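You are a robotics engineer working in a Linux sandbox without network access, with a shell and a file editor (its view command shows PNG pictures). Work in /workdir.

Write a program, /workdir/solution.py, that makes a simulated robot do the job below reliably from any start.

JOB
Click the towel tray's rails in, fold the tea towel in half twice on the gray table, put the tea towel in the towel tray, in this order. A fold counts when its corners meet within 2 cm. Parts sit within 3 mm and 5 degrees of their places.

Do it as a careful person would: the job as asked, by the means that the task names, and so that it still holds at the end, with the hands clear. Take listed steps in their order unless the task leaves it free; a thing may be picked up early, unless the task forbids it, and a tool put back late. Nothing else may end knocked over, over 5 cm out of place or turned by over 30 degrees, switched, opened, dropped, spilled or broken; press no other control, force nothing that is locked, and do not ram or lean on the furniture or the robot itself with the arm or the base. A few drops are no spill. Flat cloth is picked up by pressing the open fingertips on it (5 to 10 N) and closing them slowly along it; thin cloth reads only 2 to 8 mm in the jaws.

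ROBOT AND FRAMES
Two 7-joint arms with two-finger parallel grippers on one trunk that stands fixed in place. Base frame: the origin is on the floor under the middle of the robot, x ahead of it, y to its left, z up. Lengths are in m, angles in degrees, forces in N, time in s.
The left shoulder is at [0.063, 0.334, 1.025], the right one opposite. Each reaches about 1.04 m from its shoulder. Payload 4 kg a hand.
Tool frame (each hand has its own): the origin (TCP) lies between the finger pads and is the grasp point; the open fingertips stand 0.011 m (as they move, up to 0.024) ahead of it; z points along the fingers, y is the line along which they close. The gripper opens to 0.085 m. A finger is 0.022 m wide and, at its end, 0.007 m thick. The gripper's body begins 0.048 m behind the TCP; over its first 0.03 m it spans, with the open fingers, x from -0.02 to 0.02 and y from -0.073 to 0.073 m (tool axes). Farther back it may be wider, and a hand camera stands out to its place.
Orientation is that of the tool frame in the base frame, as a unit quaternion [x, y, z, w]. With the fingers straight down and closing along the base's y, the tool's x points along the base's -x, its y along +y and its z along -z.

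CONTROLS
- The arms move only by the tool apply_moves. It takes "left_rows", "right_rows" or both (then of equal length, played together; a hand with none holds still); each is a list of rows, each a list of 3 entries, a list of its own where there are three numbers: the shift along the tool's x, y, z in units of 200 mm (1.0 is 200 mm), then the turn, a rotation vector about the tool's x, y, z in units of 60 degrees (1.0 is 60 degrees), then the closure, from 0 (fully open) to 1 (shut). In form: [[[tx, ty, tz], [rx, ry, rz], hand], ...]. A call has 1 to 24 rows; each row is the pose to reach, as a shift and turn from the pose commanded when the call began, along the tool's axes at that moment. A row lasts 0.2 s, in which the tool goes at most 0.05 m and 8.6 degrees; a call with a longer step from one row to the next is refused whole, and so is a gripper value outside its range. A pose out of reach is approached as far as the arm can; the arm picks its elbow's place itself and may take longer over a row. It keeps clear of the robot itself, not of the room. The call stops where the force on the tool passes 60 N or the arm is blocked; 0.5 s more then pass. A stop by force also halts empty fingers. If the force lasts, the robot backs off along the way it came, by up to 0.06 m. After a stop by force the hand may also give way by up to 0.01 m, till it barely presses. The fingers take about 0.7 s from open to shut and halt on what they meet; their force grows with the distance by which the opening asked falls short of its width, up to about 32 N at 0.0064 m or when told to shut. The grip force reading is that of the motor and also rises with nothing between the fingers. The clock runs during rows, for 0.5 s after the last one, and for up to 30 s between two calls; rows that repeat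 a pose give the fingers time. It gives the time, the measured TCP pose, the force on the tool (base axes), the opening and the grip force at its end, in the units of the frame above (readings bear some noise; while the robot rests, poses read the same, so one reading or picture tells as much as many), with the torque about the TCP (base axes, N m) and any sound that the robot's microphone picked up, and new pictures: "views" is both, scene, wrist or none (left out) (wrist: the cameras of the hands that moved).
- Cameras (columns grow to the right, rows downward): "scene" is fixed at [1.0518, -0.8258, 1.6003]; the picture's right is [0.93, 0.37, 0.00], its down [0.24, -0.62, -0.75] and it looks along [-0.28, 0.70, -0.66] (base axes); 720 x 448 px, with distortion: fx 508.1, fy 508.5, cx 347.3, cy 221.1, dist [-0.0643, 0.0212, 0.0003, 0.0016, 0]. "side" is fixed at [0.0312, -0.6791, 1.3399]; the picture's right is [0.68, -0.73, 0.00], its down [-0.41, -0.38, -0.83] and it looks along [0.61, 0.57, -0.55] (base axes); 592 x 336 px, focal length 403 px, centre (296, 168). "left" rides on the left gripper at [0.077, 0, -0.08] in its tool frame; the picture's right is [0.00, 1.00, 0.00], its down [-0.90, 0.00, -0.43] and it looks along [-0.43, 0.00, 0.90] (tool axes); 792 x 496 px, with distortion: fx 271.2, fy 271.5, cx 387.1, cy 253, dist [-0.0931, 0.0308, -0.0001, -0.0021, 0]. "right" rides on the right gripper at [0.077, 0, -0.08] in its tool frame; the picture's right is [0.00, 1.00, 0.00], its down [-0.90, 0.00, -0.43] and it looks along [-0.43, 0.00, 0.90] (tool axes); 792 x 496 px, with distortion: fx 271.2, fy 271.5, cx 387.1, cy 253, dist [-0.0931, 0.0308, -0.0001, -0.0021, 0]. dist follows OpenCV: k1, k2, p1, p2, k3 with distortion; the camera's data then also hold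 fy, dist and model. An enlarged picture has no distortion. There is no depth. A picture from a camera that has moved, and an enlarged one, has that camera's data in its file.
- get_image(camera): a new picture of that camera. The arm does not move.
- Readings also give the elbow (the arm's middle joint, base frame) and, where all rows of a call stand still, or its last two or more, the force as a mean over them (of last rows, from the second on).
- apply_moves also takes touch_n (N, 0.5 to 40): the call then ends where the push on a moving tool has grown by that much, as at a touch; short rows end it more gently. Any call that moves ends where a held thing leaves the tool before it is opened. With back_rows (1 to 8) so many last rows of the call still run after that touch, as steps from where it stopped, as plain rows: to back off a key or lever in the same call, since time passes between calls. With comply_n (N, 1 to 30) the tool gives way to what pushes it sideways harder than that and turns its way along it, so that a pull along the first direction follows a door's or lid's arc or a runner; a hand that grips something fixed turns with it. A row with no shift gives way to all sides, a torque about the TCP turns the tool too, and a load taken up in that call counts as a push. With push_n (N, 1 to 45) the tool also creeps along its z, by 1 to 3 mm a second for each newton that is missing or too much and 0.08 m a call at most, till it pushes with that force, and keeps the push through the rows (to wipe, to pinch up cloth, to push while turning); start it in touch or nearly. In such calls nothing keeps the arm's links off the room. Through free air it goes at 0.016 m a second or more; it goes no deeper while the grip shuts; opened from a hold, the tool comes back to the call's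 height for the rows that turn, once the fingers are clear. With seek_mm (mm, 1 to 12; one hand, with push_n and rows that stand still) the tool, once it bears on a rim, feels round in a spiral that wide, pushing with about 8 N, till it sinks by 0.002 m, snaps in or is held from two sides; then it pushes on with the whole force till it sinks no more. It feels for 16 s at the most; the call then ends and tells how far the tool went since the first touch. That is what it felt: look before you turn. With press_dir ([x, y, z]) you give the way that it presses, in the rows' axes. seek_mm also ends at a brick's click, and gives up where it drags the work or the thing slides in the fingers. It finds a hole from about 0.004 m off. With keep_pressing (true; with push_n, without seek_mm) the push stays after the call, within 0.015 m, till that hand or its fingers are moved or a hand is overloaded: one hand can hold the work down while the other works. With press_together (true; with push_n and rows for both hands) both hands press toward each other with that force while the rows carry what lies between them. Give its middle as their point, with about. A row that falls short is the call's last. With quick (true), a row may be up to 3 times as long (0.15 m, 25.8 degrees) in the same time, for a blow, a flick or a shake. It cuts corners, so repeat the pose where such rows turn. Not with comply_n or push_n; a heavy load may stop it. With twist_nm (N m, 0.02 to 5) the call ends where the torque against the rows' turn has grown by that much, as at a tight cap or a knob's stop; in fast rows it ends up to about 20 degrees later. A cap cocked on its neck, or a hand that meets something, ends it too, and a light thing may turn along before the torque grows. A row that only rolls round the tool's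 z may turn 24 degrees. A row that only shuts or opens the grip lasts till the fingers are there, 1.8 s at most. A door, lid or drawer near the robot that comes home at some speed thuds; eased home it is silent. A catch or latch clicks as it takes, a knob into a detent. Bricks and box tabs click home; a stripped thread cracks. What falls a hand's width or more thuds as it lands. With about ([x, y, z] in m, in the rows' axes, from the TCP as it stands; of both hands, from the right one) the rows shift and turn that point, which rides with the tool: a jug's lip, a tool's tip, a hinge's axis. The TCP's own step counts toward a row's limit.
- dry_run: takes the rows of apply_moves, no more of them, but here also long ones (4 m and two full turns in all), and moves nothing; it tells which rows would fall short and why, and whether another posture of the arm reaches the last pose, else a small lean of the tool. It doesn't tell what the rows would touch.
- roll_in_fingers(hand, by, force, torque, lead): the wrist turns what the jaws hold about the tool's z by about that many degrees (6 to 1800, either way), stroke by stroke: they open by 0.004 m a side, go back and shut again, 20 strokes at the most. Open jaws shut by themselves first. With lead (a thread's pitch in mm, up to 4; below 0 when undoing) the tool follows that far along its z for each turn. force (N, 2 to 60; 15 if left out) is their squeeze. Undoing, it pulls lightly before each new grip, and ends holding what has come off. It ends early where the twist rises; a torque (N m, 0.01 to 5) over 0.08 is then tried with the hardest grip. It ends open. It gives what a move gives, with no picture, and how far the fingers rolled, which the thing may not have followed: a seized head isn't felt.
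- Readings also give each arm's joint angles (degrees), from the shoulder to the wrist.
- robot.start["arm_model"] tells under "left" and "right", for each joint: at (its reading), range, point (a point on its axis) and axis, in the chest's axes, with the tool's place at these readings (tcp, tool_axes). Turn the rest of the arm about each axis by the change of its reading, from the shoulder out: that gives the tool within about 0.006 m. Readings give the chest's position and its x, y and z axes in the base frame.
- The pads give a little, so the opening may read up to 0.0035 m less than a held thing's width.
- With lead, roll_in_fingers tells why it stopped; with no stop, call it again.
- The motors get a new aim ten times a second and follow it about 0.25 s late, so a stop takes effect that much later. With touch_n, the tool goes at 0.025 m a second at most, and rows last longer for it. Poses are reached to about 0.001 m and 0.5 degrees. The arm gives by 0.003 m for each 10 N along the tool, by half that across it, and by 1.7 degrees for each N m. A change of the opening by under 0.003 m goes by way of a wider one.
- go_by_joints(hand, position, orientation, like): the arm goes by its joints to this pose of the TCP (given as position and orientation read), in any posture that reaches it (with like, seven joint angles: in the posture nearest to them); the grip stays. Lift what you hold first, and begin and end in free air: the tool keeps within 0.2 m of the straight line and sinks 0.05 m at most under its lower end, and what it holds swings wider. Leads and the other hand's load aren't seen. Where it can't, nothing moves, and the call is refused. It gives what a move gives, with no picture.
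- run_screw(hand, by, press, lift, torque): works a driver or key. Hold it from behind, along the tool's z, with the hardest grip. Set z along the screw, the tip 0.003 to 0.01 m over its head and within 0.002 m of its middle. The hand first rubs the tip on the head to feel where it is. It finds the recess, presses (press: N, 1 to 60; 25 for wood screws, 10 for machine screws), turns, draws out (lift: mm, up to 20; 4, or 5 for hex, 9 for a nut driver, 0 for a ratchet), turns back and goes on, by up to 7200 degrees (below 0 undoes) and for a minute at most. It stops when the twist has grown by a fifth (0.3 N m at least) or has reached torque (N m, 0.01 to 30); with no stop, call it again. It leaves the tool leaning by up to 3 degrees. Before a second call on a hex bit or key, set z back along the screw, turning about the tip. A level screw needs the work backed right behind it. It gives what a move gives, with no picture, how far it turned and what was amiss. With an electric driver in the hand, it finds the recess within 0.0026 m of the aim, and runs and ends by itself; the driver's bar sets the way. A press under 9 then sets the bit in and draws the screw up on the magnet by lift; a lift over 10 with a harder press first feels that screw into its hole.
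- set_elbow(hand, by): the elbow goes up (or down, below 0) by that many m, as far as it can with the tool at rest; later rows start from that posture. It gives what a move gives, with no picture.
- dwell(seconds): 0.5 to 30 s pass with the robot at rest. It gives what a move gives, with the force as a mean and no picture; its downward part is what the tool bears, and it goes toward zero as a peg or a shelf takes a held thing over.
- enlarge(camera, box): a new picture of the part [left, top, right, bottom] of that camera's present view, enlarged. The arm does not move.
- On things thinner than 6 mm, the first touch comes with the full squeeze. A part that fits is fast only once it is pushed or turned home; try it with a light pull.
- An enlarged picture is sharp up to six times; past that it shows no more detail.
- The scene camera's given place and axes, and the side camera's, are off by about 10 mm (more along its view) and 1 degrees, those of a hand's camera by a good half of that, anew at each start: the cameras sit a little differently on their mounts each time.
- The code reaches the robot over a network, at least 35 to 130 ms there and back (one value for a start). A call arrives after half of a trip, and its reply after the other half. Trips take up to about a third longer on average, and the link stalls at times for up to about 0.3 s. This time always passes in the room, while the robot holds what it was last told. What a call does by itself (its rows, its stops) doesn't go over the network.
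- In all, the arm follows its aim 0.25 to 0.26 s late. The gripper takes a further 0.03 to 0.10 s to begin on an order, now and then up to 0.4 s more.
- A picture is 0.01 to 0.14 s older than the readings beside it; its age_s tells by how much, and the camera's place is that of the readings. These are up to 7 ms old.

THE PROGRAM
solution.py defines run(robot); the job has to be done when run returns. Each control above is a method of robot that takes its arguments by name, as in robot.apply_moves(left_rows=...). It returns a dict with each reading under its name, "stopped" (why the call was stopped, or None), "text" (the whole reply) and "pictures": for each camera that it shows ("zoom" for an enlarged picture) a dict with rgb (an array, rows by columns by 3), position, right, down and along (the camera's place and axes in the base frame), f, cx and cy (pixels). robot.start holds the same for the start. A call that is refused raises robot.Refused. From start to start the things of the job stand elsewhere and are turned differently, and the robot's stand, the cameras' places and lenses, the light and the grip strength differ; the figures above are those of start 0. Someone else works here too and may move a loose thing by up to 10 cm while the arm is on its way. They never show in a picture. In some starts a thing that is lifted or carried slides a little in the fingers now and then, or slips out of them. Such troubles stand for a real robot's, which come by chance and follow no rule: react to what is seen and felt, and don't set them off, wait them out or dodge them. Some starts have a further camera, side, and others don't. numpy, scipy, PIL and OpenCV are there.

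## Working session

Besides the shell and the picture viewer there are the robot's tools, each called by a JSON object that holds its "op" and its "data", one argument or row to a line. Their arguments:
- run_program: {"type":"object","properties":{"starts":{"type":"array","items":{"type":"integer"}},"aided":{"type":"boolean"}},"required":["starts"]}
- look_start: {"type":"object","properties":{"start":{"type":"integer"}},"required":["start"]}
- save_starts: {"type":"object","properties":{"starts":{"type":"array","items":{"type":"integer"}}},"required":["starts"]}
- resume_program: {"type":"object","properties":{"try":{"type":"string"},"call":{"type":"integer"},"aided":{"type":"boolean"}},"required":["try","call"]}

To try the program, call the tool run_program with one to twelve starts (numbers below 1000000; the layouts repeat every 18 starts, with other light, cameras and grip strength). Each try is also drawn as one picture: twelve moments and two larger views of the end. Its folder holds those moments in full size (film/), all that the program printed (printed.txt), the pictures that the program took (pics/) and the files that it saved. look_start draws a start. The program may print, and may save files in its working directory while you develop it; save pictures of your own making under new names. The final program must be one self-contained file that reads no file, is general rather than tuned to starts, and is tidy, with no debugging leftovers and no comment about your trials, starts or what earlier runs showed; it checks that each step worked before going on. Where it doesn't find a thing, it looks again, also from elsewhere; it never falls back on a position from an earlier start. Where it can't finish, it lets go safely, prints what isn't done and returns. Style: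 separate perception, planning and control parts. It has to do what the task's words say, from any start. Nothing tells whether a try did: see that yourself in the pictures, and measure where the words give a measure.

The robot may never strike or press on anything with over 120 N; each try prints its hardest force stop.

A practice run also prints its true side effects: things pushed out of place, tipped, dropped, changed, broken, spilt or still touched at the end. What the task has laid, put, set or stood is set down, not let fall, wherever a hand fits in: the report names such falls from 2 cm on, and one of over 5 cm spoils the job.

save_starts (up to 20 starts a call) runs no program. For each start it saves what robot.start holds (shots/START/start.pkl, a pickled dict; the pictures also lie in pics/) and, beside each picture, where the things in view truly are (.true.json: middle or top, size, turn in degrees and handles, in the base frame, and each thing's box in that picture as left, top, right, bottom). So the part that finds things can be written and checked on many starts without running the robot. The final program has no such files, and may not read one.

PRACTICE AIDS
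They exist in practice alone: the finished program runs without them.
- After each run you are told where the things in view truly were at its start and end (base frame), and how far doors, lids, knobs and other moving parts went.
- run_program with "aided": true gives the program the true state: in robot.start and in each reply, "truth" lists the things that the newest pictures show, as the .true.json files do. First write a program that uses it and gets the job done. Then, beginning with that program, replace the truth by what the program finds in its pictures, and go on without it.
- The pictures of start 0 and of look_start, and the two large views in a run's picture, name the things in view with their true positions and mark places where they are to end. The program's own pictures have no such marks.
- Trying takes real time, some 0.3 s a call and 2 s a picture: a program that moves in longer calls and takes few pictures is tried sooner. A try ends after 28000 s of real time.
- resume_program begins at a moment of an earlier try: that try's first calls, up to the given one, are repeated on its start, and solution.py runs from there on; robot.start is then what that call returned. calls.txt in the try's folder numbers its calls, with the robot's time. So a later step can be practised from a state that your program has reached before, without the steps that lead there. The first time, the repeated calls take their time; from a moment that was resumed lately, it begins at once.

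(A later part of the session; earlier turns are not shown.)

View /workdir/v/m0.png

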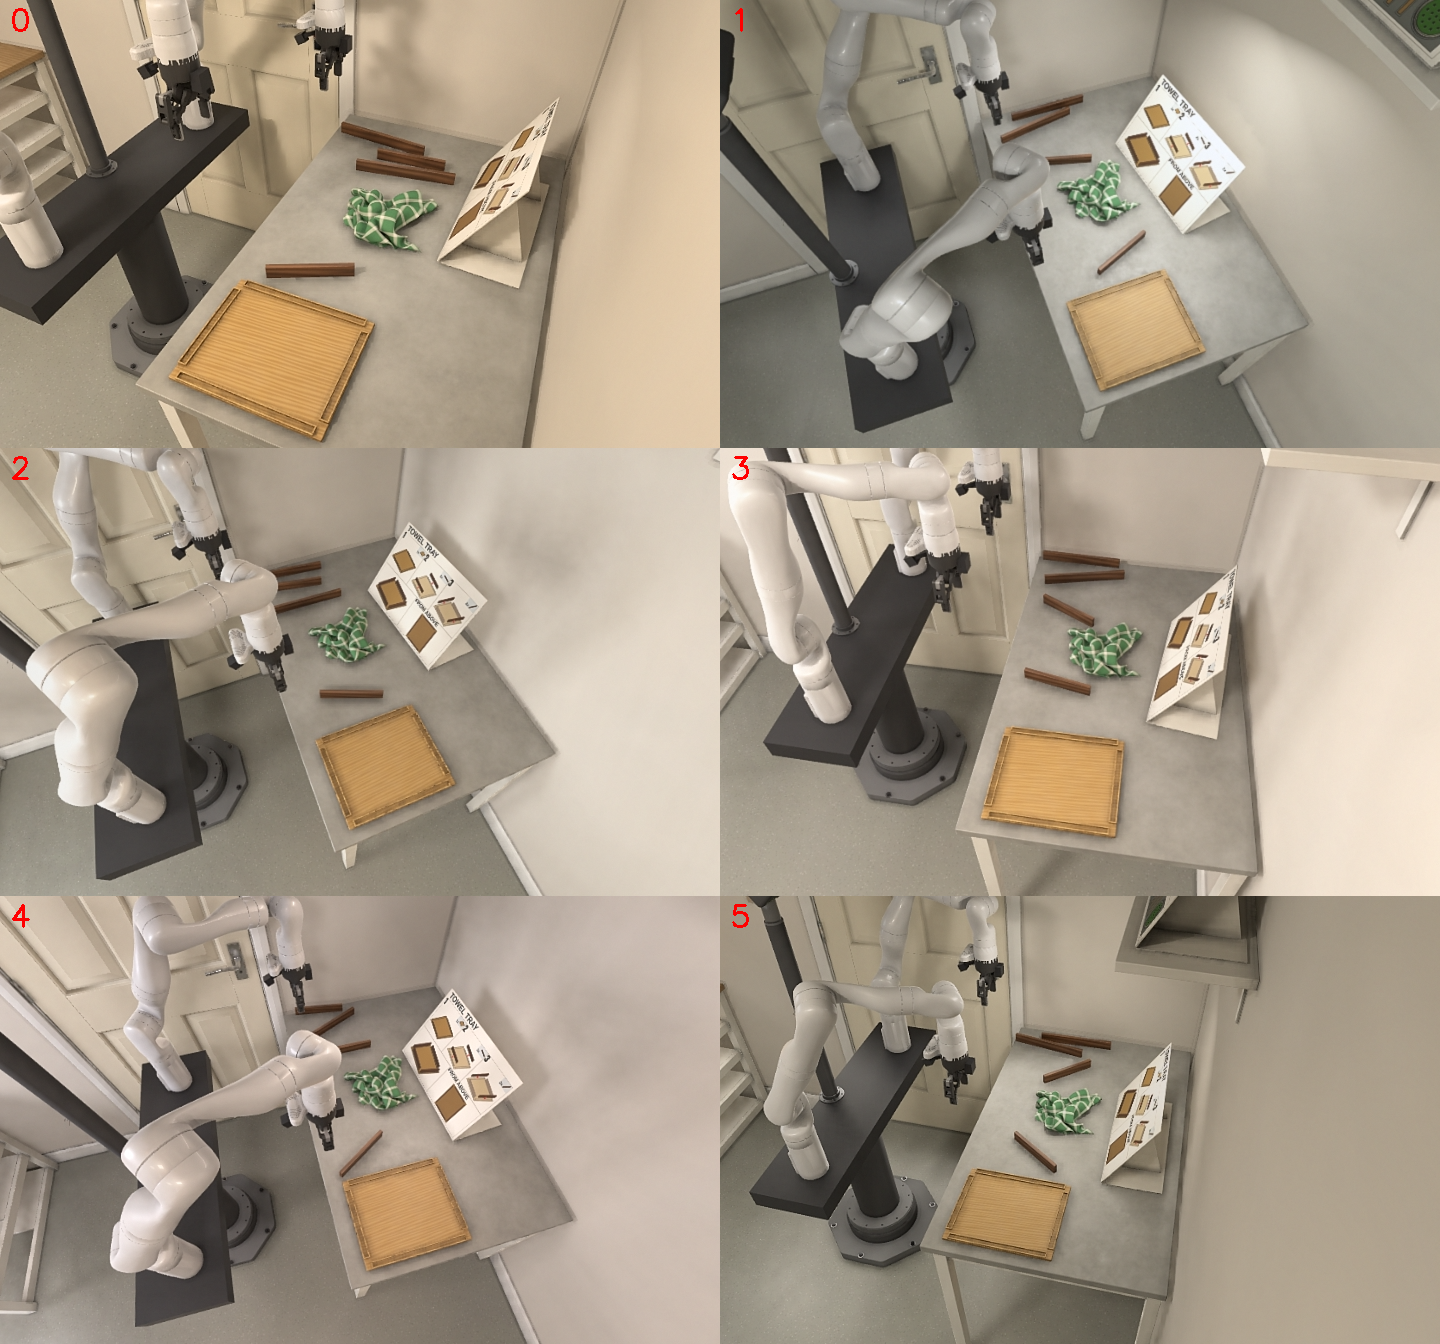

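View /workdir/v/m1.png

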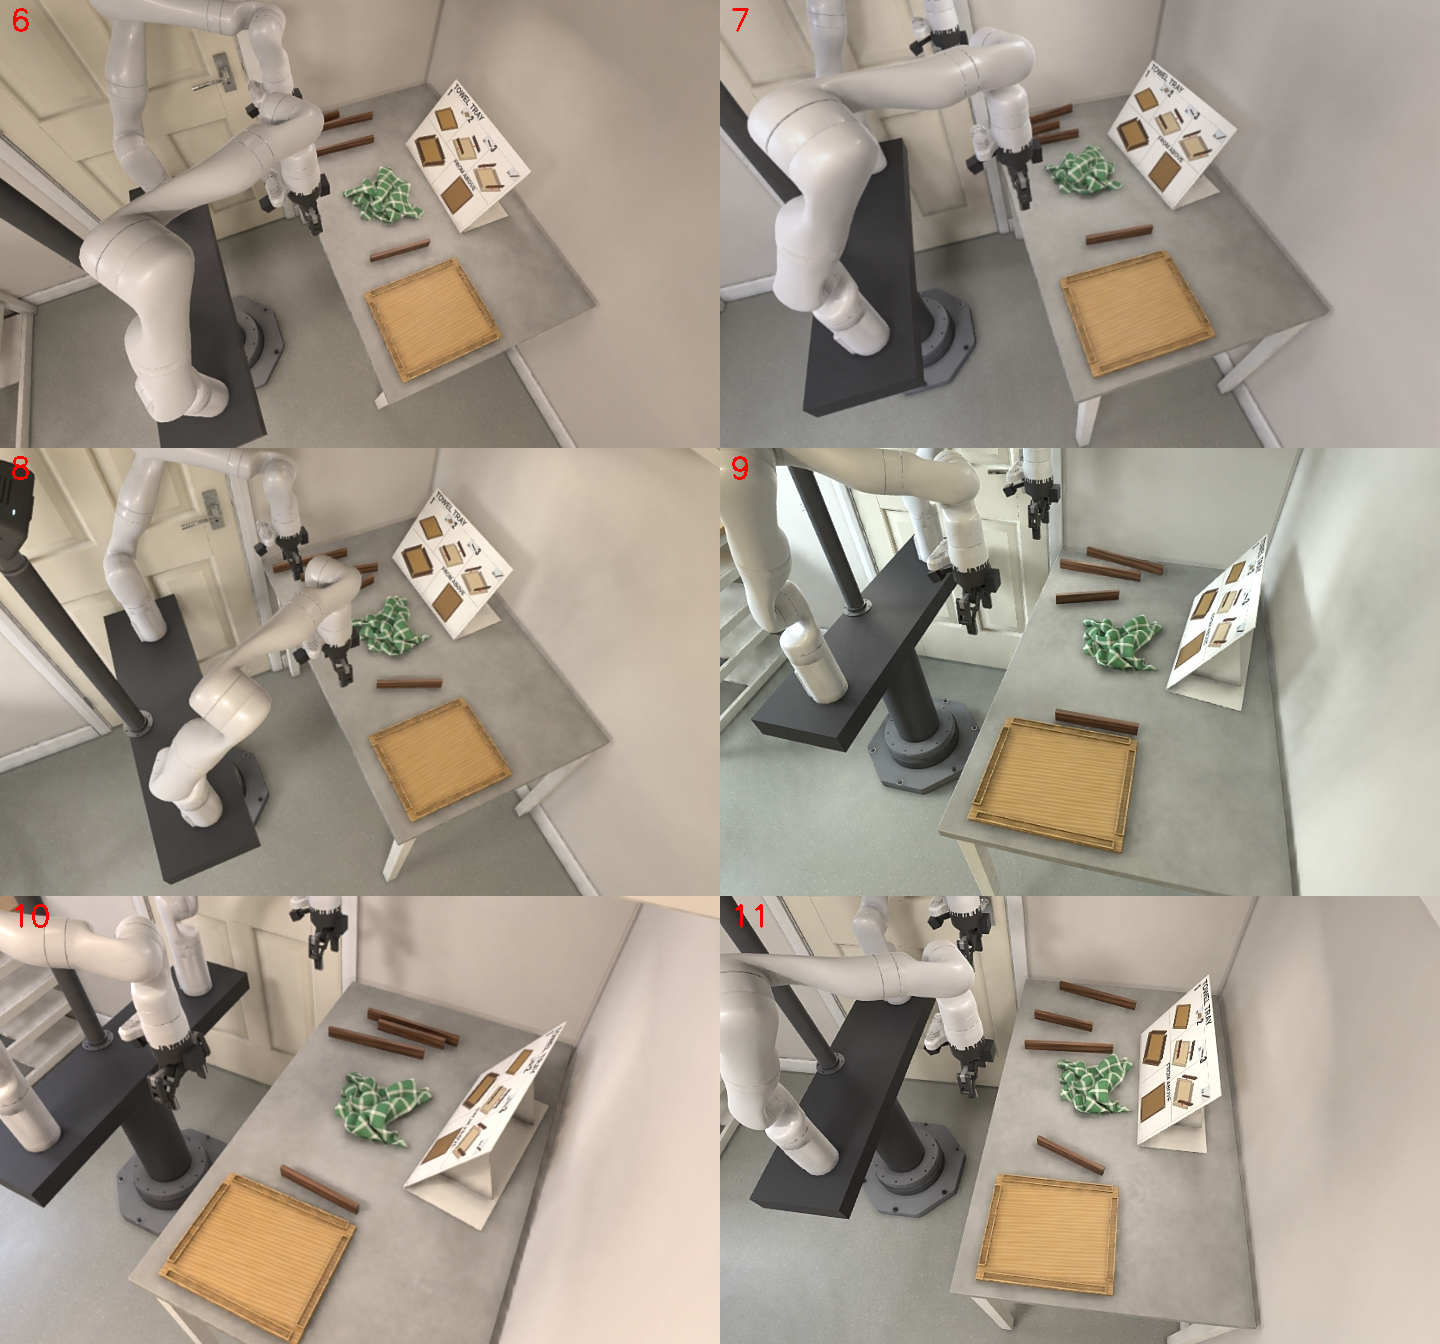

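View /workdir/v/m2.png

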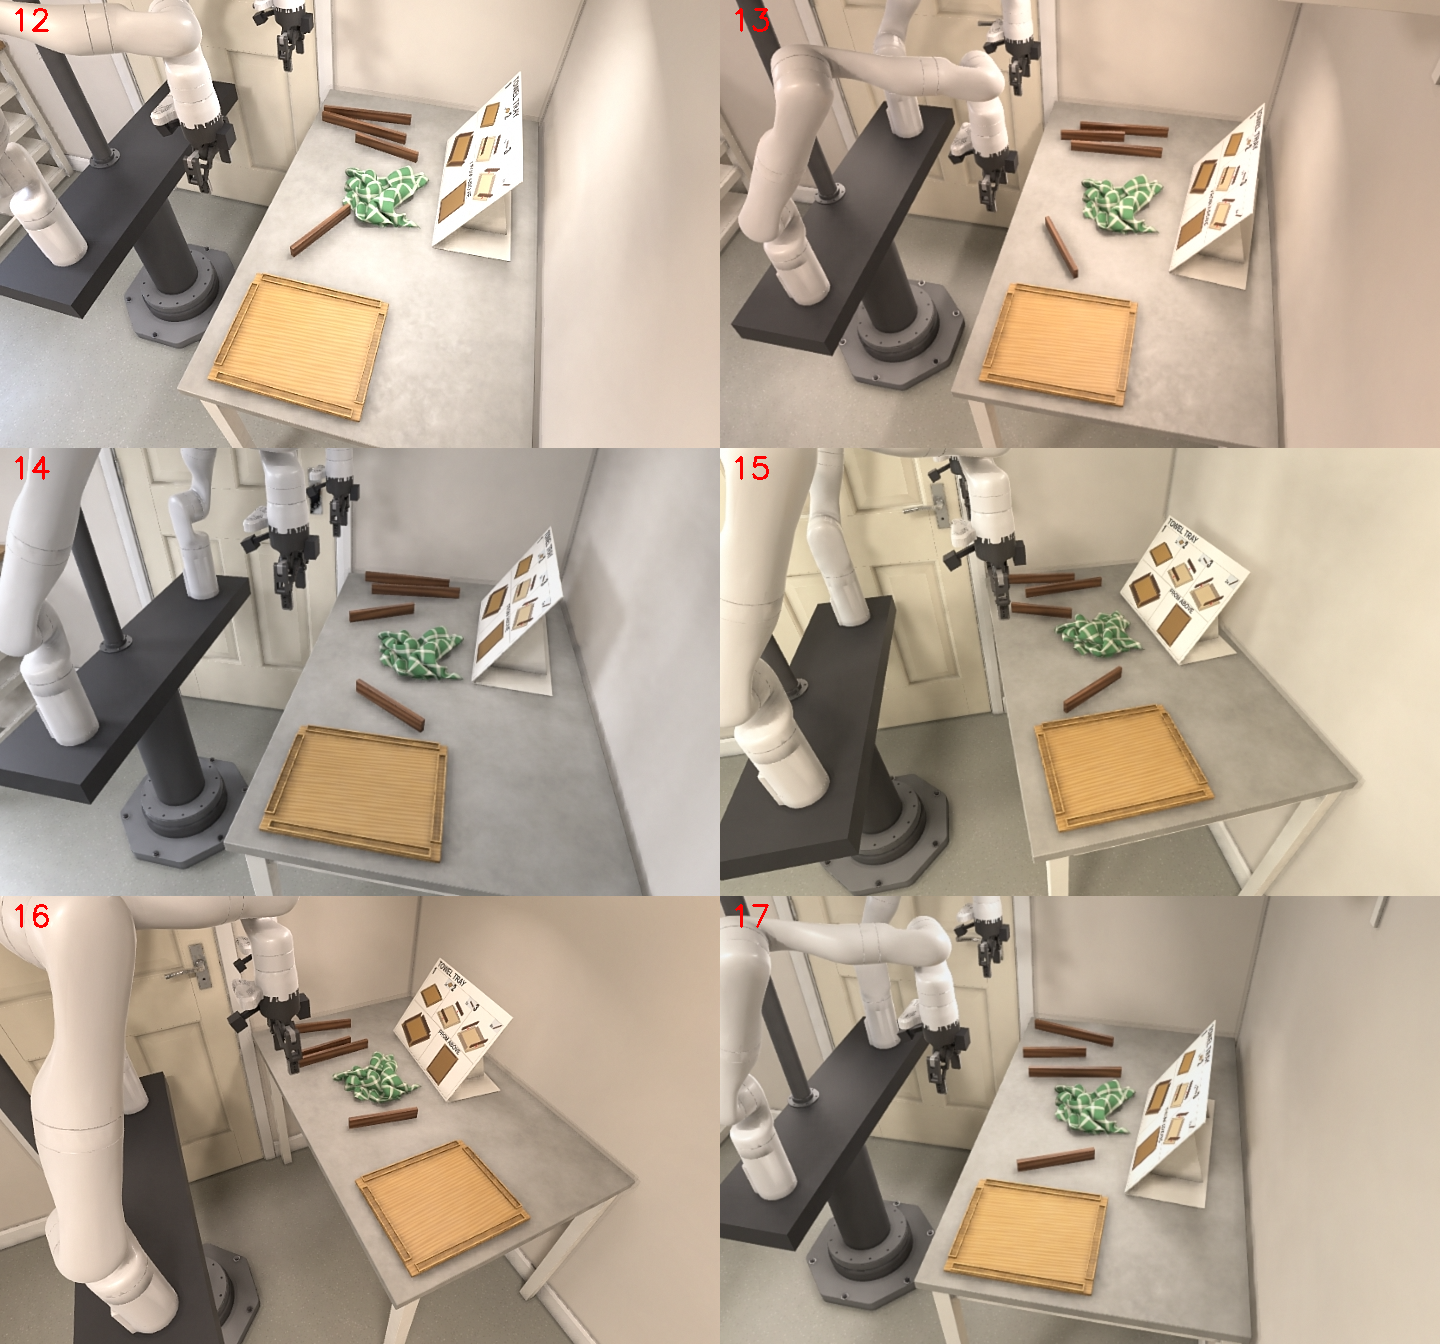

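```bash
cd /workdir; python -c "
import json,pickle
for s in range(18):
    d=pickle.load(open(f'shots/{s}/start.pkl','rb'))
    print('==',s,d['left_position'],d['right_position'],d['chest position'],d['chest axes'][0],d['pictures']['scene']['position'],d['pictures']['side']['position'])
    seen=set()
    for c in ['scene','side','left','right']:
      for t in json.load(open(f'shots/{s}/pics/000_{c}.true.json'))['things']:
        t.pop('box',None)
        k=json.dumps(t)
        if k in seen: continue
        seen.add(k)
        if 'rail' in t['name']: print('  ',t['name'],t['centre'],t['size'],t['yaw'],t['tilt'])
        elif t['name']=='tea towel': print('  ',t['name'],t['centre'],t['own_corners'],t['lies_open'],t['top_z'])
        elif 'top' in t: print('  ',*t.values())
        else: print('  ',t['name'],t.get('centre'))
"; python -c "import cv2,scipy,numpy;print(cv2.__version__,scipy.__version__,numpy.__version__)"; ls $(python -c "import numpy,os;print(os.path.dirname(os.path.dirname(numpy.__file__)))")
```

```text
== 0 [0.5481, 0.3045, 0.996] [0.4395, -0.1348, 1.0803] [-0.0002, 0.0, 1.0249] [1.0, -0.0004, 0.0] [ 1.0518 -0.8258  1.6003] [ 0.0312 -0.6791  1.3399]
   long rail [0.654, 0.44, 0.757] [0.012, 0.28, 0.034] 83.0 0
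   long rail [0.771, 0.302, 0.757] [0.012, 0.28, 0.034] -82.0 0
   short rail [0.769, 0.366, 0.757] [0.2, 0.012, 0.034] 4.0 0
   short rail [0.687, -0.14, 0.757] [0.2, 0.012, 0.034] 24.0 0
   tea towel [0.777, 0.104, 0.758] [[0.686, 0.204, 0.741], [0.706, 0.049, 0.741], [0.901, 0.025, 0.742], [0.873, 0.233, 0.742]] 0.23 0.801
   gray table [0.845, 0.025, 0.74] [1.07, 0.68] -90.0
   towel tray [0.71, -0.35, 0.749] [0.228, 0.28] -90.0
   door lever [0.339, 0.622, 1.021]
== 1 [0.5071, 0.1951, 1.0515] [0.4729, -0.2684, 1.0639] [-0.0, 0.0, 1.0249] [1.0, -0.0004, 0.0] [ 0.3605 -0.8271  2.1007] [-0.067  -1.2431  1.1287]
   long rail [0.679, 0.36, 0.757] [0.012, 0.28, 0.034] -79.0 0
   long rail [0.746, 0.425, 0.757] [0.012, 0.28, 0.034] 91.0 0
   short rail [0.714, 0.175, 0.757] [0.2, 0.012, 0.034] -15.0 0
   short rail [0.766, -0.222, 0.757] [0.2, 0.012, 0.034] 22.0 0
   tea towel [0.777, 0.004, 0.758] [[0.686, 0.104, 0.741], [0.706, -0.051, 0.741], [0.901, -0.075, 0.742], [0.873, 0.133, 0.742]] 0.23 0.801
   gray table [0.845, -0.075, 0.74] [1.07, 0.68] -90.0
   towel tray [0.71, -0.45, 0.749] [0.228, 0.28] -90.0
   door lever [0.339, 0.522, 1.021]
   towel tray [0.71, -0.45, 0.747]
== 2 [0.4415, 0.1286, 1.0616] [0.5011, -0.2104, 0.9877] [-0.0, 0.0001, 1.0247] [1.0, -0.0004, 0.0] [ 0.4793 -0.7456  1.7552] [ 0.4403 -1.1112  1.1453]
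   long rail [0.68, 0.41, 0.757] [0.012, 0.28, 0.034] -96.0 0
   long rail [0.699, 0.221, 0.757] [0.012, 0.28, 0.034] -91.0 0
   short rail [0.692, 0.325, 0.757] [0.2, 0.012, 0.034] -10.0 0
   short rail [0.707, -0.215, 0.757] [0.2, 0.012, 0.034] -22.0 0
   tea towel [0.777, 0.004, 0.758] [[0.686, 0.104, 0.741], [0.706, -0.051, 0.741], [0.901, -0.075, 0.742], [0.873, 0.133, 0.742]] 0.23 0.801
   gray table [0.845, -0.075, 0.74] [1.07, 0.68] -90.0
   towel tray [0.71, -0.45, 0.749] [0.228, 0.28] -90.0
   towel tray [0.71, -0.45, 0.747]
   door lever [0.339, 0.522, 1.021]
== 3 [0.4364, 0.1448, 1.0781] [0.4178, -0.1921, 1.0858] [0.0002, -0.0, 1.0248] [1.0, -0.0004, 0.0] [ 0.8335 -1.1329  1.9101] [ 0.0486 -1.2285  1.3858]
   long rail [0.654, 0.45, 0.757] [0.012, 0.28, 0.034] -92.0 0
   long rail [0.679, 0.349, 0.757] [0.012, 0.28, 0.034] -76.0 0
   short rail [0.649, 0.167, 0.757] [0.2, 0.012, 0.034] -29.0 0
   short rail [0.662, -0.143, 0.757] [0.2, 0.012, 0.034] 168.0 0
   tea towel [0.777, 0.004, 0.758] [[0.686, 0.104, 0.741], [0.706, -0.051, 0.741], [0.901, -0.075, 0.742], [0.873, 0.133, 0.742]] 0.23 0.801
   gray table [0.845, -0.075, 0.74] [1.07, 0.68] -90.0
   towel tray [0.71, -0.45, 0.749] [0.228, 0.28] -90.0
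   door lever [0.339, 0.522, 1.021]
== 4 [0.5525, 0.3467, 0.9959] [0.5214, -0.1529, 0.9828] [-0.0001, 0.0001, 1.0249] [1.0, -0.0004, 0.0] [ 0.4619 -0.5833  1.7943] [-0.0619 -1.5143  1.5362]
   long rail [0.662, 0.304, 0.757] [0.012, 0.28, 0.034] 90.0 0
   long rail [0.663, 0.438, 0.757] [0.012, 0.28, 0.034] -64.0 0
   short rail [0.65, 0.546, 0.757] [0.2, 0.012, 0.034] -9.0 0
   short rail [0.636, -0.14, 0.757] [0.2, 0.012, 0.034] -147.0 0
   tea towel [0.777, 0.104, 0.758] [[0.686, 0.204, 0.741], [0.706, 0.049, 0.741], [0.901, 0.025, 0.742], [0.873, 0.233, 0.742]] 0.23 0.801
   gray table [0.845, 0.025, 0.74] [1.07, 0.68] -90.0
   towel tray [0.71, -0.35, 0.749] [0.228, 0.28] -90.0
   door lever [0.339, 0.622, 1.021]
   towel tray [0.71, -0.35, 0.747]
== 5 [0.48, 0.2548, 1.0822] [0.5186, -0.1621, 1.0213] [-0.0001, -0.0, 1.025] [1.0, -0.0004, 0.0] [ 1.0505 -1.3453  2.1635] [ 0.1782 -0.8721  1.1747]
   long rail [0.74, 0.506, 0.757] [0.012, 0.28, 0.034] -89.0 0
   long rail [0.64, 0.454, 0.757] [0.012, 0.28, 0.034] -99.0 0
   short rail [0.745, 0.315, 0.757] [0.2, 0.012, 0.034] 42.0 0
   short rail [0.728, -0.109, 0.757] [0.2, 0.012, 0.034] 145.0 0
   tea towel [0.777, 0.104, 0.758] [[0.686, 0.204, 0.741], [0.706, 0.049, 0.741], [0.901, 0.025, 0.742], [0.873, 0.233, 0.742]] 0.23 0.801
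   gray table [0.845, 0.025, 0.74] [1.07, 0.68] -90.0
   towel tray [0.71, -0.35, 0.749] [0.228, 0.28] -90.0
   towel tray [0.71, -0.35, 0.747]
   door lever [0.339, 0.622, 1.021]
== 6 [0.492, 0.2311, 1.0363] [0.4514, -0.0851, 1.0633] [0.0, 0.0, 1.0247] [1.0, -0.0004, 0.0] [ 0.3671 -0.5366  1.7866] [ 0.0059 -1.1821  1.2   ]
   long rail [0.741, 0.465, 0.757] [0.012, 0.28, 0.034] -94.0 0
   long rail [0.693, 0.347, 0.757] [0.012, 0.28, 0.034] -94.0 0
   short rail [0.657, 0.509, 0.757] [0.2, 0.012, 0.034] -177.0 0
   short rail [0.714, -0.13, 0.757] [0.2, 0.012, 0.034] 175.0 0
   tea towel [0.745, 0.076, 0.759] [[0.638, 0.166, 0.741], [0.664, 0.018, 0.741], [0.866, -0.026, 0.741], [0.804, 0.213, 0.741]] 0.24 0.806
   gray table [0.845, 0.025, 0.74] [1.07, 0.68] -90.0
   towel tray [0.71, -0.35, 0.749] [0.228, 0.28] -90.0
   door lever [0.339, 0.622, 1.021]
== 7 [0.4109, 0.2068, 1.0776] [0.489, -0.2373, 1.0297] [0.0001, -0.0, 1.0249] [1.0, -0.0004, 0.0] [ 0.4091 -0.833   1.6499] [ 0.3542 -1.3869  1.4198]
   long rail [0.692, 0.395, 0.757] [0.012, 0.28, 0.034] -78.0 0
   long rail [0.662, 0.258, 0.757] [0.012, 0.28, 0.034] -89.0 0
   short rail [0.65, 0.322, 0.757] [0.2, 0.012, 0.034] -174.0 0
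   short rail [0.76, -0.23, 0.757] [0.2, 0.012, 0.034] 174.0 0
   tea towel [0.745, 0.052, 0.76] [[0.643, 0.146, 0.741], [0.667, -0.015, 0.741], [0.865, -0.029, 0.741], [0.807, 0.194, 0.741]] 0.25 0.805
   gray table [0.845, -0.075, 0.74] [1.07, 0.68] -90.0
   towel tray [0.71, -0.45, 0.749] [0.228, 0.28] -90.0
   door lever [0.339, 0.522, 1.021]
   towel tray [0.71, -0.45, 0.747]
== 8 [0.519, 0.1603, 1.0073] [0.4848, -0.246, 1.058] [0.0001, 0.0, 1.0247] [1.0, -0.0004, 0.0] [ 0.253  -0.8304  2.0557] [ 0.0988 -0.8922  1.2358]
   long rail [0.657, 0.399, 0.757] [0.012, 0.28, 0.034] -96.0 0
   long rail [0.731, 0.301, 0.757] [0.012, 0.28, 0.034] 77.0 0
   short rail [0.729, 0.208, 0.757] [0.2, 0.012, 0.034] -171.0 0
   short rail [0.74, -0.211, 0.757] [0.2, 0.012, 0.034] 157.0 0
   tea towel [0.777, 0.004, 0.758] [[0.686, 0.104, 0.741], [0.706, -0.051, 0.741], [0.901, -0.075, 0.742], [0.873, 0.133, 0.742]] 0.23 0.801
   gray table [0.845, -0.075, 0.74] [1.07, 0.68] -90.0
   towel tray [0.71, -0.45, 0.749] [0.228, 0.28] -90.0
   door lever [0.339, 0.522, 1.021]
   towel tray [0.71, -0.45, 0.747]
== 9 [0.5231, 0.1482, 1.0045] [0.4881, -0.2388, 0.9923] [-0.0, 0.0001, 1.0249] [1.0, -0.0004, 0.0] [ 0.8374 -0.9376  1.6318] [ 0.0273 -0.8535  1.1661]
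   long rail [0.663, 0.345, 0.757] [0.012, 0.28, 0.034] -95.0 0
   long rail [0.735, 0.421, 0.757] [0.012, 0.28, 0.034] -104.0 0
   short rail [0.651, 0.189, 0.757] [0.2, 0.012, 0.034] -161.0 0
   short rail [0.766, -0.289, 0.757] [0.2, 0.012, 0.034] 180.0 0
   tea towel [0.777, 0.004, 0.758] [[0.686, 0.104, 0.741], [0.706, -0.051, 0.741], [0.901, -0.075, 0.742], [0.873, 0.133, 0.742]] 0.23 0.801
   gray table [0.845, -0.075, 0.74] [1.07, 0.68] -90.0
   towel tray [0.71, -0.45, 0.749] [0.228, 0.28] -90.0
   towel tray [0.71, -0.45, 0.747]
   door lever [0.339, 0.522, 1.021]
== 10 [0.5279, 0.3388, 0.9781] [0.5015, -0.2095, 1.0059] [0.0001, 0.0002, 1.0249] [1.0, -0.0004, 0.0] [ 1.0642 -0.6747  1.7488] [ 0.1615 -0.7998  1.3251]
   long rail [0.753, 0.423, 0.757] [0.012, 0.28, 0.034] -91.0 0
   long rail [0.684, 0.317, 0.757] [0.012, 0.28, 0.034] 95.0 0
   short rail [0.761, 0.392, 0.757] [0.2, 0.012, 0.034] 0.0 0
   short rail [0.757, -0.173, 0.757] [0.2, 0.012, 0.034] -5.0 0
   tea towel [0.777, 0.104, 0.758] [[0.686, 0.204, 0.741], [0.706, 0.049, 0.741], [0.901, 0.025, 0.742], [0.873, 0.233, 0.742]] 0.23 0.801
   gray table [0.845, 0.025, 0.74] [1.07, 0.68] -90.0
   towel tray [0.71, -0.35, 0.749] [0.228, 0.28] -90.0
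   door lever [0.339, 0.622, 1.021]
   towel tray [0.71, -0.35, 0.747]
== 11 [0.4393, 0.136, 1.0741] [0.5086, -0.192, 0.9921] [-0.0001, -0.0, 1.0248] [1.0, -0.0004, 0.0] [ 0.7941 -0.7828  1.785 ] [ 0.1704 -0.9875  1.0881]
   long rail [0.689, 0.142, 0.757] [0.012, 0.28, 0.034] 93.0 0
   long rail [0.761, 0.393, 0.757] [0.012, 0.28, 0.034] 75.0 0
   short rail [0.658, 0.256, 0.757] [0.2, 0.012, 0.034] -11.0 0
   short rail [0.734, -0.243, 0.757] [0.2, 0.012, 0.034] 158.0 0
   tea towel [0.777, 0.004, 0.758] [[0.686, 0.104, 0.741], [0.706, -0.051, 0.741], [0.901, -0.075, 0.742], [0.873, 0.133, 0.742]] 0.23 0.801
   gray table [0.845, -0.075, 0.74] [1.07, 0.68] -90.0
   towel tray [0.71, -0.45, 0.749] [0.228, 0.28] -90.0
   door lever [0.339, 0.522, 1.021]
   towel tray [0.71, -0.45, 0.747]
== 12 [0.4992, 0.2151, 1.029] [0.4923, -0.2305, 1.0265] [-0.0001, -0.0, 1.0248] [1.0, -0.0004, 0.0] [ 0.9257 -0.8289  1.6857] [ 0.2338 -0.9144  1.2991]
   long rail [0.662, 0.322, 0.757] [0.012, 0.28, 0.034] 80.0 0
   long rail [0.659, 0.385, 0.757] [0.012, 0.28, 0.034] -85.0 0
   short rail [0.751, 0.247, 0.757] [0.2, 0.012, 0.034] 167.0 0
   short rail [0.661, -0.105, 0.757] [0.2, 0.012, 0.034] -119.0 0
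   tea towel [0.777, 0.054, 0.758] [[0.686, 0.154, 0.741], [0.706, -0.001, 0.741], [0.901, -0.025, 0.742], [0.873, 0.183, 0.742]] 0.23 0.801
   gray table [0.845, -0.025, 0.74] [1.07, 0.68] -90.0
   towel tray [0.71, -0.4, 0.749] [0.228, 0.28] -90.0
   door lever [0.339, 0.572, 1.021]
   towel tray [0.71, -0.4, 0.747]
== 13 [0.4791, 0.2566, 1.0162] [0.5222, -0.1494, 0.992] [-0.0, -0.0, 1.0248] [1.0, -0.0004, 0.0] [ 0.8744 -1.0484  1.9182] [ 0.0324 -0.7781  1.0745]
   long rail [0.749, 0.433, 0.757] [0.012, 0.28, 0.034] 94.0 0
   long rail [0.739, 0.333, 0.757] [0.012, 0.28, 0.034] -87.0 0
   short rail [0.657, 0.383, 0.757] [0.2, 0.012, 0.034] 8.0 0
   short rail [0.652, -0.081, 0.757] [0.2, 0.012, 0.034] -56.0 0
   tea towel [0.777, 0.104, 0.758] [[0.686, 0.204, 0.741], [0.706, 0.049, 0.741], [0.901, 0.025, 0.742], [0.873, 0.233, 0.742]] 0.23 0.801
   gray table [0.845, 0.025, 0.74] [1.07, 0.68] -90.0
   towel tray [0.71, -0.35, 0.749] [0.228, 0.28] -90.0
   towel tray [0.71, -0.35, 0.747]
   door lever [0.339, 0.622, 1.021]
== 14 [0.5167, 0.3554, 0.9831] [0.5288, -0.1245, 1.024] [0.0, 0.0002, 1.0246] [1.0, -0.0004, 0.0] [ 0.8191 -0.9469  1.4748] [ 0.155  -0.8319  1.2515]
   long rail [0.704, 0.512, 0.757] [0.012, 0.28, 0.034] 88.0 0
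   long rail [0.739, 0.442, 0.757] [0.012, 0.28, 0.034] -85.0 0
   short rail [0.655, 0.288, 0.757] [0.2, 0.012, 0.034] -154.0 0
   short rail [0.731, -0.119, 0.757] [0.2, 0.012, 0.034] 146.0 0
   tea towel [0.777, 0.104, 0.758] [[0.686, 0.204, 0.741], [0.706, 0.049, 0.741], [0.901, 0.025, 0.742], [0.873, 0.233, 0.742]] 0.23 0.801
   gray table [0.845, 0.025, 0.74] [1.07, 0.68] -90.0
   towel tray [0.71, -0.35, 0.749] [0.228, 0.28] -90.0
   door lever [0.339, 0.622, 1.021]
   towel tray [0.71, -0.35, 0.747]
== 15 [0.4747, 0.2641, 1.0768] [0.5098, -0.1879, 1.0383] [-0.0, -0.0001, 1.0246] [1.0, -0.0004, 0.0] [ 0.4587 -0.9378  1.4727] [ 0.0061 -1.6873  1.2501]
   long rail [0.678, 0.438, 0.757] [0.012, 0.28, 0.034] 80.0 0
   long rail [0.763, 0.352, 0.757] [0.012, 0.28, 0.034] -85.0 0
   short rail [0.656, 0.218, 0.757] [0.2, 0.012, 0.034] 156.0 0
   short rail [0.719, -0.182, 0.757] [0.2, 0.012, 0.034] 30.0 0
   tea towel [0.797, 0.05, 0.759] [[0.691, 0.141, 0.741], [0.729, -0.023, 0.741], [0.914, -0.037, 0.741], [0.843, 0.186, 0.741]] 0.24 0.802
   gray table [0.845, -0.025, 0.74] [1.07, 0.68] -90.0
   towel tray [0.71, -0.4, 0.749] [0.228, 0.28] -90.0
   door lever [0.339, 0.572, 1.021]
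   towel tray [0.71, -0.4, 0.747]
== 16 [0.5402, 0.3186, 1.0011] [0.4494, -0.0967, 1.0701] [0.0001, 0.0, 1.0248] [1.0, -0.0004, 0.0] [ 0.2853 -0.7529  1.5375] [-0.2195 -0.9995  1.1866]
   long rail [0.715, 0.478, 0.757] [0.012, 0.28, 0.034] 77.0 0
   long rail [0.706, 0.293, 0.757] [0.012, 0.28, 0.034] -88.0 0
   short rail [0.698, 0.332, 0.757] [0.2, 0.012, 0.034] 3.0 0
   short rail [0.715, -0.06, 0.757] [0.2, 0.012, 0.034] 168.0 0
   tea towel [0.777, 0.104, 0.758] [[0.686, 0.204, 0.741], [0.706, 0.049, 0.741], [0.901, 0.025, 0.742], [0.873, 0.233, 0.742]] 0.23 0.801
   gray table [0.845, 0.025, 0.74] [1.07, 0.68] -90.0
   towel tray [0.71, -0.35, 0.749] [0.228, 0.28] -90.0
   door lever [0.339, 0.622, 1.021]
== 17 [0.4621, 0.286, 1.0651] [0.5053, -0.2005, 1.046] [-0.0, -0.0, 1.0248] [1.0, -0.0004, 0.0] [ 0.9306 -1.1522  1.8002] [ 0.1561 -0.8464  1.2733]
   long rail [0.663, 0.469, 0.757] [0.012, 0.28, 0.034] 77.0 0
   long rail [0.706, 0.255, 0.757] [0.012, 0.28, 0.034] -80.0 0
   short rail [0.625, 0.347, 0.757] [0.2, 0.012, 0.034] 12.0 0
   short rail [0.724, -0.122, 0.757] [0.2, 0.012, 0.034] -156.0 0
   tea towel [0.777, 0.104, 0.758] [[0.686, 0.204, 0.741], [0.706, 0.049, 0.741], [0.901, 0.025, 0.742], [0.873, 0.233, 0.742]] 0.23 0.801
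   gray table [0.845, 0.025, 0.74] [1.07, 0.68] -90.0
   towel tray [0.71, -0.35, 0.749] [0.228, 0.28] -90.0
   door lever [0.339, 0.622, 1.021]
   towel tray [0.71, -0.35, 0.747]
4.12.0 1.16.1 2.3.5
OpenGL
PIL
__pycache__
absl
absl_py-2.2.2.dist-info
etils
etils-1.12.0.dist-info
fsspec
fsspec-2024.12.0.dist-info
glfw
glfw-2.10.0.dist-info
importlib_resources
importlib_resources-6.4.4.dist-info
mujoco
mujoco-3.10.0.dist-info
mujoco.libs
numpy
numpy-2.3.5.dist-info
numpy.libs
pillow-12.3.0.dist-info
pillow.libs
pyopengl-3.1.10.dist-info
scipy
scipy-1.16.1.dist-info
scipy.libs
typing_extensions-4.15.0.dist-info
typing_extensions.py
zipp
zipp-3.21.0.dist-info
```

```bash
cd /workdir; mkdir -p dev; cat > dev/base0.py <<'E'
import time, pickle
import numpy as np, cv2
from scipy.spatial.transform import Rotation as Rot

DOWN = np.array([[-1.,0,0],[0,1,0],[0,0,-1]])
def ori(yaw, tilt=0., toward=0.):
    ax = np.array([np.sin(np.radians(toward)), -np.cos(np.radians(toward)), 0])
    return Rot.from_rotvec(ax*np.radians(tilt)).as_matrix() @ Rot.from_euler('z', yaw, degrees=True).as_matrix() @ DOWN

class Ctl:
    def __init__(s, robot):
        s.r = robot; s.last = robot.start; s.grip = {h: 0. if robot.start[h+'_finger_gap']>0.08 else (1. if robot.start[h+'_gripper_force']>5 else 1-robot.start[h+'_finger_gap']/0.085) for h in ('left','right')}; s.n=0
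        s.t0=time.time()
    def pose(s, h):
        return np.array(s.last[h+'_position']), Rot.from_quat(s.last[h+'_orientation']).as_matrix()
    def path(s, h, wps, step=0.045, turn=8.):
        p, R = s.pose(h); g = s.grip[h]; out=[]
        for w in wps:
            q, Q, k = (list(w)+[None,None])[:3]
            q = p if q is None else np.array(q, float); Q = R if Q is None else Q; k = g if k is None else k
            rv = Rot.from_matrix(R.T@Q).as_rotvec()
            n = max(1,int(np.ceil(max(np.linalg.norm(q-p)/step, np.degrees(np.linalg.norm(rv))/turn))))
            for i in range(1,n+1):
                out.append((p+(q-p)*i/n, R@Rot.from_rotvec(rv*i/n).as_matrix(), g+(k-g)*i/n))
            p,R,g = q,Q,k
        return out
    def rows(s,h,path):
        p,R = s.pose(h)
        return [[(R.T@(q-p)/0.2).tolist(), (np.degrees(Rot.from_matrix(R.T@Q).as_rotvec())/60).tolist(), float(np.clip(g,0,1))] for q,Q,g in path]
    def move(s, left=None, right=None, step=0.04, turn=7.4, verbose=True, **kw):
        P = {h: s.path(h,w,step,turn) for h,w in (('left',left),('right',right)) if w}
        n = max(len(p) for p in P.values())
        for p in P.values(): p += [p[-1]]*(n-len(p))
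        for i in range(0,n,24):
            s.last = s.r.apply_moves(**{h+'_rows': s.rows(h,p[i:i+24]) for h,p in P.items()}, **kw)
            for h,p in P.items(): s.grip[h]=p[i:i+24][-1][2]
            if s.last['stopped']: break
        if verbose:
            for h,p in P.items():
                q,Q=s.pose(h)
                print(f"t={s.last['time']:.1f} real={time.time()-s.t0:.0f} {h} p={q} err={np.round((q-p[-1][0])*1000,1)} aerr={np.degrees(Rot.from_matrix(Q@p[-1][1].T).as_rotvec()).round(1)} F={s.last[h+'_force']} T={s.last[h+'_torque']} gap={s.last[h+'_finger_gap']} gf={s.last[h+'_gripper_force']} J={s.last[h+'_joint angles']} stop={s.last['stopped']}")
            ex=[l for l in s.last['text'].split('\n') if not l.startswith(('left_','right_','chest','time'))]
            if ex: print('   TEXT', ex)
        return s.last
    def shot(s, cam, name=None, box=None):
        r = s.r.get_image(camera=cam) if box is None else s.r.enlarge(camera=cam, box=box)
        pic = dict(list(r['pictures'].values())[0])
        s.n+=1
        pic['state']={k:v for k,v in s.last.items() if k!='pictures'}; pic['truth']=r.get('truth'); pic['cam']=cam
        pickle.dump(pic, open(f'{name or "s%02d_%s"%(s.n,cam)}.pkl','wb'))
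        s.reply=r
        return pic
E
cat dev/base0.py - > solution.py <<'E'

def run(robot):
    import os
    print(os.getcwd())
    c = Ctl(robot)
    c.shot('side', box=[240,0,390,130])
    print(c.reply.keys(), c.reply['text'], {k:v for k,v in c.reply['pictures']['zoom'].items() if k!='rgb'})
    c.move(left=[([0.5,0.3,1.05],ori(-90)),([0.6,0.2,1.0],ori(-180,25))], right=[([0.5,-0.3,1.05],ori(-90)),([0.62,-0.35,0.95],ori(-180,25))])
    c.shot('right'); c.shot('left'); c.shot('scene'); c.shot('side')
    print(c.reply.keys(), c.reply['text'])
    c.move(left=[([0.65,0.11,0.9],ori(-180,25))], right=[([0.52,-0.28,0.8],ori(-180,25))])
    c.shot('right'); c.shot('left')
    c.shot('right', box=[200,50,600,300])
    c.shot('left', box=[200,50,600,300])
    c.move(right=[([0.8,-0.35,0.8],ori(-180,15)),([0.85,-0.35,0.8],ori(-90,0))])
    c.shot('right'); c.shot('scene'); c.shot('side')
    c.move(right=[([0.6,-0.35,1.0],ori(-90,0))])
    c.shot('scene', box=[150,270,400,448])
    c.shot('scene', box=[320,170,460,270])
    print(time.time()-c.t0)
E
```

```text
(no output)
```

{"op": "run_program", "data": {
  "starts": [0],
  "aided": true
}}

```text
start 0: the program ran to its end; ended at 18 s after 19 calls; force stops 0; side effects: none; picture: runs/002_start0/film.png
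truly, at the start (base frame, m): long rail middle [0.654, 0.44, 0.757], turned 83.0 degrees; long rail middle [0.771, 0.302, 0.757], turned -82.0 degrees; short rail middle [0.769, 0.366, 0.757], turned 4.0 degrees; short rail middle [0.687, -0.14, 0.757], turned 24.0 degrees; tea towel middle [0.777, 0.104, 0.758], its own corners [[0.686, 0.204, 0.741], [0.706, 0.049, 0.741], [0.901, 0.025, 0.742], [0.873, 0.233, 0.742]], 23% lying open; gray table top [0.845, 0.025, 0.74], turned -90.0 degrees; towel tray top [0.71, -0.35, 0.749], turned -90.0 degrees; door lever middle [0.339, 0.622, 1.021], turned to -0.0 degrees (shut 0.0, open 40.0)
truly, at the end (base frame, m): long rail middle [0.654, 0.44, 0.757], turned 83.0 degrees; long rail middle [0.771, 0.302, 0.757], turned -82.0 degrees; short rail middle [0.769, 0.366, 0.757], turned 4.0 degrees; short rail middle [0.687, -0.14, 0.757], turned 24.0 degrees; tea towel middle [0.777, 0.104, 0.758], its own corners [[0.686, 0.204, 0.741], [0.706, 0.049, 0.741], [0.901, 0.025, 0.742], [0.873, 0.233, 0.742]], 23% lying open; gray table top [0.845, 0.025, 0.74], turned -90.0 degrees; towel tray top [0.71, -0.35, 0.749], turned -90.0 degrees; towel tray middle [0.71, -0.35, 0.747], turned -90.0 degrees; towel tray leaflet middle [1.05, 0.214, 0.873], turned -93.0 degrees
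truly, parts that move: door lever turns from 0 (shut) to 40 (open) degrees: -0 at the start, -0 to -0 on the way, -0 at the end
/workdir/runs/002_start0
dict_keys(['stopped', 'text', '2.58 times; it has an f, cx and cy of its own', 'truth', 'pictures']) 2.58 times; it has an f, cx and cy of its own {'position': array([ 0.0312, -0.6791,  1.3399]), 'right': array([ 0.682 , -0.7313,  0.    ]), 'down': array([-0.4055, -0.3781, -0.8322]), 'along': array([ 0.6086,  0.5676, -0.5545]), 'f': 1042.3, 'cx': 246.9, 'cy': 434.2, 'age_s': 0.091}
t=6.7 real=5 left p=[0.6008 0.2004 1.0008] err=[0.8 0.4 0.8] aerr=[-0.4  0.2  0.1] F=[-0.1, 0.8, 0.0] T=[0.0, 0.04, 0.05] gap=0.0851 gf=0.1 J=[31.2, 20.8, 19.5, 95.8, -1.8, 40.3, -13.4] stop=None
t=6.7 real=5 right p=[ 0.6201 -0.3498  0.9508] err=[0.1 0.2 0.8] aerr=[-0.  -0.1 -0.4] F=[-0.1, 1.0, 0.5] T=[-0.04, 0.02, 0.02] gap=0.0852 gf=0.1 J=[0.3, 23.8, 4.2, 100.8, -5.7, 30.5, 7.2] stop=None
   TEXT ["left joints allow a turn about the tool's z of: [240.0, -210.0]", "right joints allow a turn about the tool's z of: [230.0, -230.0]"]
dict_keys(['stopped', 'text', 'taken', 'truth', 'pictures']) taken
t=9.2 real=10 left p=[0.6515 0.1096 0.8987] err=[ 1.5 -0.4 -1.3] aerr=[ 0.   0.  -0.1] F=[0.5, 0.3, 0.5] T=[0.02, 0.0, 0.0] gap=0.0851 gf=0.0 J=[37.0, 37.7, 19.0, 88.7, -3.0, 32.1, -21.8] stop=None
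t=9.2 real=10 right p=[ 0.5188 -0.279   0.8009] err=[-1.2  1.   0.9] aerr=[0.  0.  0.4] F=[-0.1, 0.2, 0.2] T=[0.01, -0.01, -0.03] gap=0.0852 gf=0.2 J=[12.5, 32.8, 5.2, 128.0, -7.6, -5.4, -0.6] stop=None
   TEXT ["left joints allow a turn about the tool's z of: [240.0, -200.0]", "right joints allow a turn about the tool's z of: [250.0, -270.0]"]
t=13.9 real=16 right p=[ 0.8268 -0.3522  0.7976] err=[-23.2  -2.2  -2.4] aerr=[  5.5  -5.5 -41.2] F=[-0.1, 0.8, -0.2] T=[0.0, -0.02, -0.02] gap=0.0852 gf=0.1 J=[-3.2, 82.8, -3.1, 2.4, -0.4, 88.1, 51.8] stop=None
   TEXT ['right hand out of reach, approached as far as the arm can: row 16 (row 16: joint 4 at its end (1 is at the shoulder); short by 0.005 m and 7.0 degrees)', "right joints allow a turn about the tool's z of: [220.0, -120.0]"]
t=17.9 real=20 right p=[ 0.5997 -0.3502  1.0003] err=[-0.3 -0.2  0.3] aerr=[-0.2 -0.  -0. ] F=[0.0, 1.0, 1.3] T=[-0.04, 0.01, 0.01] gap=0.0852 gf=0.0 J=[-8.7, 34.3, -12.2, 68.1, 7.2, 78.3, 87.1] stop=None
   TEXT ["right joints allow a turn about the tool's z of: [300.0, -110.0]"]
21.55538511276245
```

```bash
cd /workdir; ls runs runs/002_start0 runs/002_start0/pics; cat runs/002_start0/calls.txt | cut -c1-200; python -c "
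import pickle
p=pickle.load(open('runs/002_start0/s06_right.pkl','rb'));print(p['truth'])
p=pickle.load(open('runs/002_start0/s03_left.pkl','rb'));print(p['truth'])"
```

```text
runs:
002_start0

runs/002_start0:
calls.txt
film
film.png
pics
printed.txt
s01_side.pkl
s02_right.pkl
s03_left.pkl
s04_scene.pkl
s05_side.pkl
s06_right.pkl
s07_left.pkl
s08_right.pkl
s09_left.pkl
s10_right.pkl
s11_scene.pkl
s12_side.pkl
s13_scene.pkl
s14_scene.pkl
solution.py

runs/002_start0/pics:
000_left.json
000_left.png
000_right.json
000_right.png
000_scene.json
000_scene.png
000_side.json
000_side.png
001_zoom.json
001_zoom.png
005_right.json
005_right.png
006_left.json
006_left.png
007_scene.json
007_scene.png
008_side.json
008_side.png
010_right.json
010_right.png
011_left.json
011_left.png
012_zoom.json
012_zoom.png
013_zoom.json
013_zoom.png
016_right.json
016_right.png
017_scene.json
017_scene.png
018_side.json
018_side.png
020_zoom.json
020_zoom.png
021_zoom.json
021_zoom.png
1 0.1 s enlarge
2 5.7 s apply_moves
3 6.7 s apply_moves
4 6.9 s get_image
5 7.0 s get_image
6 7.2 s get_image
7 7.3 s get_image
8 9.2 s apply_moves
9 9.3 s get_image
10 9.4 s get_image
11 9.6 s enlarge
12 9.7 s enlarge
13 13.9 s apply_moves
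14 14.1 s get_image
15 14.2 s get_image
16 14.4 s get_image
17 17.9 s apply_moves
18 18.1 s enlarge
19 18.2 s enlarge
[{'name': 'long rail', 'centre': [0.654, 0.44, 0.757], 'size': [0.012, 0.28, 0.034], 'yaw': 83.0, 'tilt': 0, 'foot_top_z': [0.74, 0.774]}, {'name': 'long rail', 'centre': [0.771, 0.302, 0.757], 'size': [0.012, 0.28, 0.034], 'yaw': -82.0, 'tilt': 0, 'foot_top_z': [0.74, 0.774]}, {'name': 'short rail', 'centre': [0.769, 0.366, 0.757], 'size': [0.2, 0.012, 0.034], 'yaw': 4.0, 'tilt': 0, 'foot_top_z': [0.74, 0.774]}, {'name': 'short rail', 'centre': [0.687, -0.14, 0.757], 'size': [0.2, 0.012, 0.034], 'yaw': 24.0, 'tilt': 0, 'foot_top_z': [0.74, 0.774]}, {'name': 'tea towel', 'centre': [0.777, 0.104, 0.758], 'corners': [[0.746, 0.0, 0.765], [0.901, 0.025, 0.742], [0.873, 0.233, 0.742], [0.666, 0.186, 0.751]], 'top_z': 0.801, 'own_corners': [[0.686, 0.204, 0.741], [0.706, 0.049, 0.741], [0.901, 0.025, 0.742], [0.873, 0.233, 0.742]], 'lies_open': 0.23}, {'name': 'gray table', 'top': [0.845, 0.025, 0.74], 'size': [1.07, 0.68], 'yaw': -90.0}, {'name': 'towel tray', 'top': [0.71, -0.35, 0.749], 'size': [0.228, 0.28], 'yaw': -90.0}, {'name': 'towel tray', 'centre': [0.71, -0.35, 0.747], 'size': [0.27, 0.32, 0.015], 'yaw': -90.0, 'tilt': 0, 'foot_top_z': [0.74, 0.755]}, {'name': 'towel tray leaflet', 'centre': [1.05, 0.214, 0.873], 'size': [0.42, 0.193, 0.265], 'yaw': -93.0, 'tilt': 0, 'foot_top_z': [0.74, 1.005]}]
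[{'name': 'long rail', 'centre': [0.654, 0.44, 0.757], 'size': [0.012, 0.28, 0.034], 'yaw': 83.0, 'tilt': 0, 'foot_top_z': [0.74, 0.774]}, {'name': 'long rail', 'centre': [0.771, 0.302, 0.757], 'size': [0.012, 0.28, 0.034], 'yaw': -82.0, 'tilt': 0, 'foot_top_z': [0.74, 0.774]}, {'name': 'short rail', 'centre': [0.769, 0.366, 0.757], 'size': [0.2, 0.012, 0.034], 'yaw': 4.0, 'tilt': 0, 'foot_top_z': [0.74, 0.774]}, {'name': 'short rail', 'centre': [0.687, -0.14, 0.757], 'size': [0.2, 0.012, 0.034], 'yaw': 24.0, 'tilt': 0, 'foot_top_z': [0.74, 0.774]}, {'name': 'tea towel', 'centre': [0.777, 0.104, 0.758], 'corners': [[0.746, 0.0, 0.765], [0.901, 0.025, 0.742], [0.873, 0.233, 0.742], [0.666, 0.186, 0.751]], 'top_z': 0.801, 'own_corners': [[0.686, 0.204, 0.741], [0.706, 0.049, 0.741], [0.901, 0.025, 0.742], [0.873, 0.233, 0.742]], 'lies_open': 0.23}, {'name': 'gray table', 'top': [0.845, 0.025, 0.74], 'size': [1.07, 0.68], 'yaw': -90.0}, {'name': 'towel tray', 'top': [0.71, -0.35, 0.749], 'size': [0.228, 0.28], 'yaw': -90.0}, {'name': 'towel tray', 'centre': [0.71, -0.35, 0.747], 'size': [0.27, 0.32, 0.015], 'yaw': -90.0, 'tilt': 0, 'foot_top_z': [0.74, 0.755]}]
```

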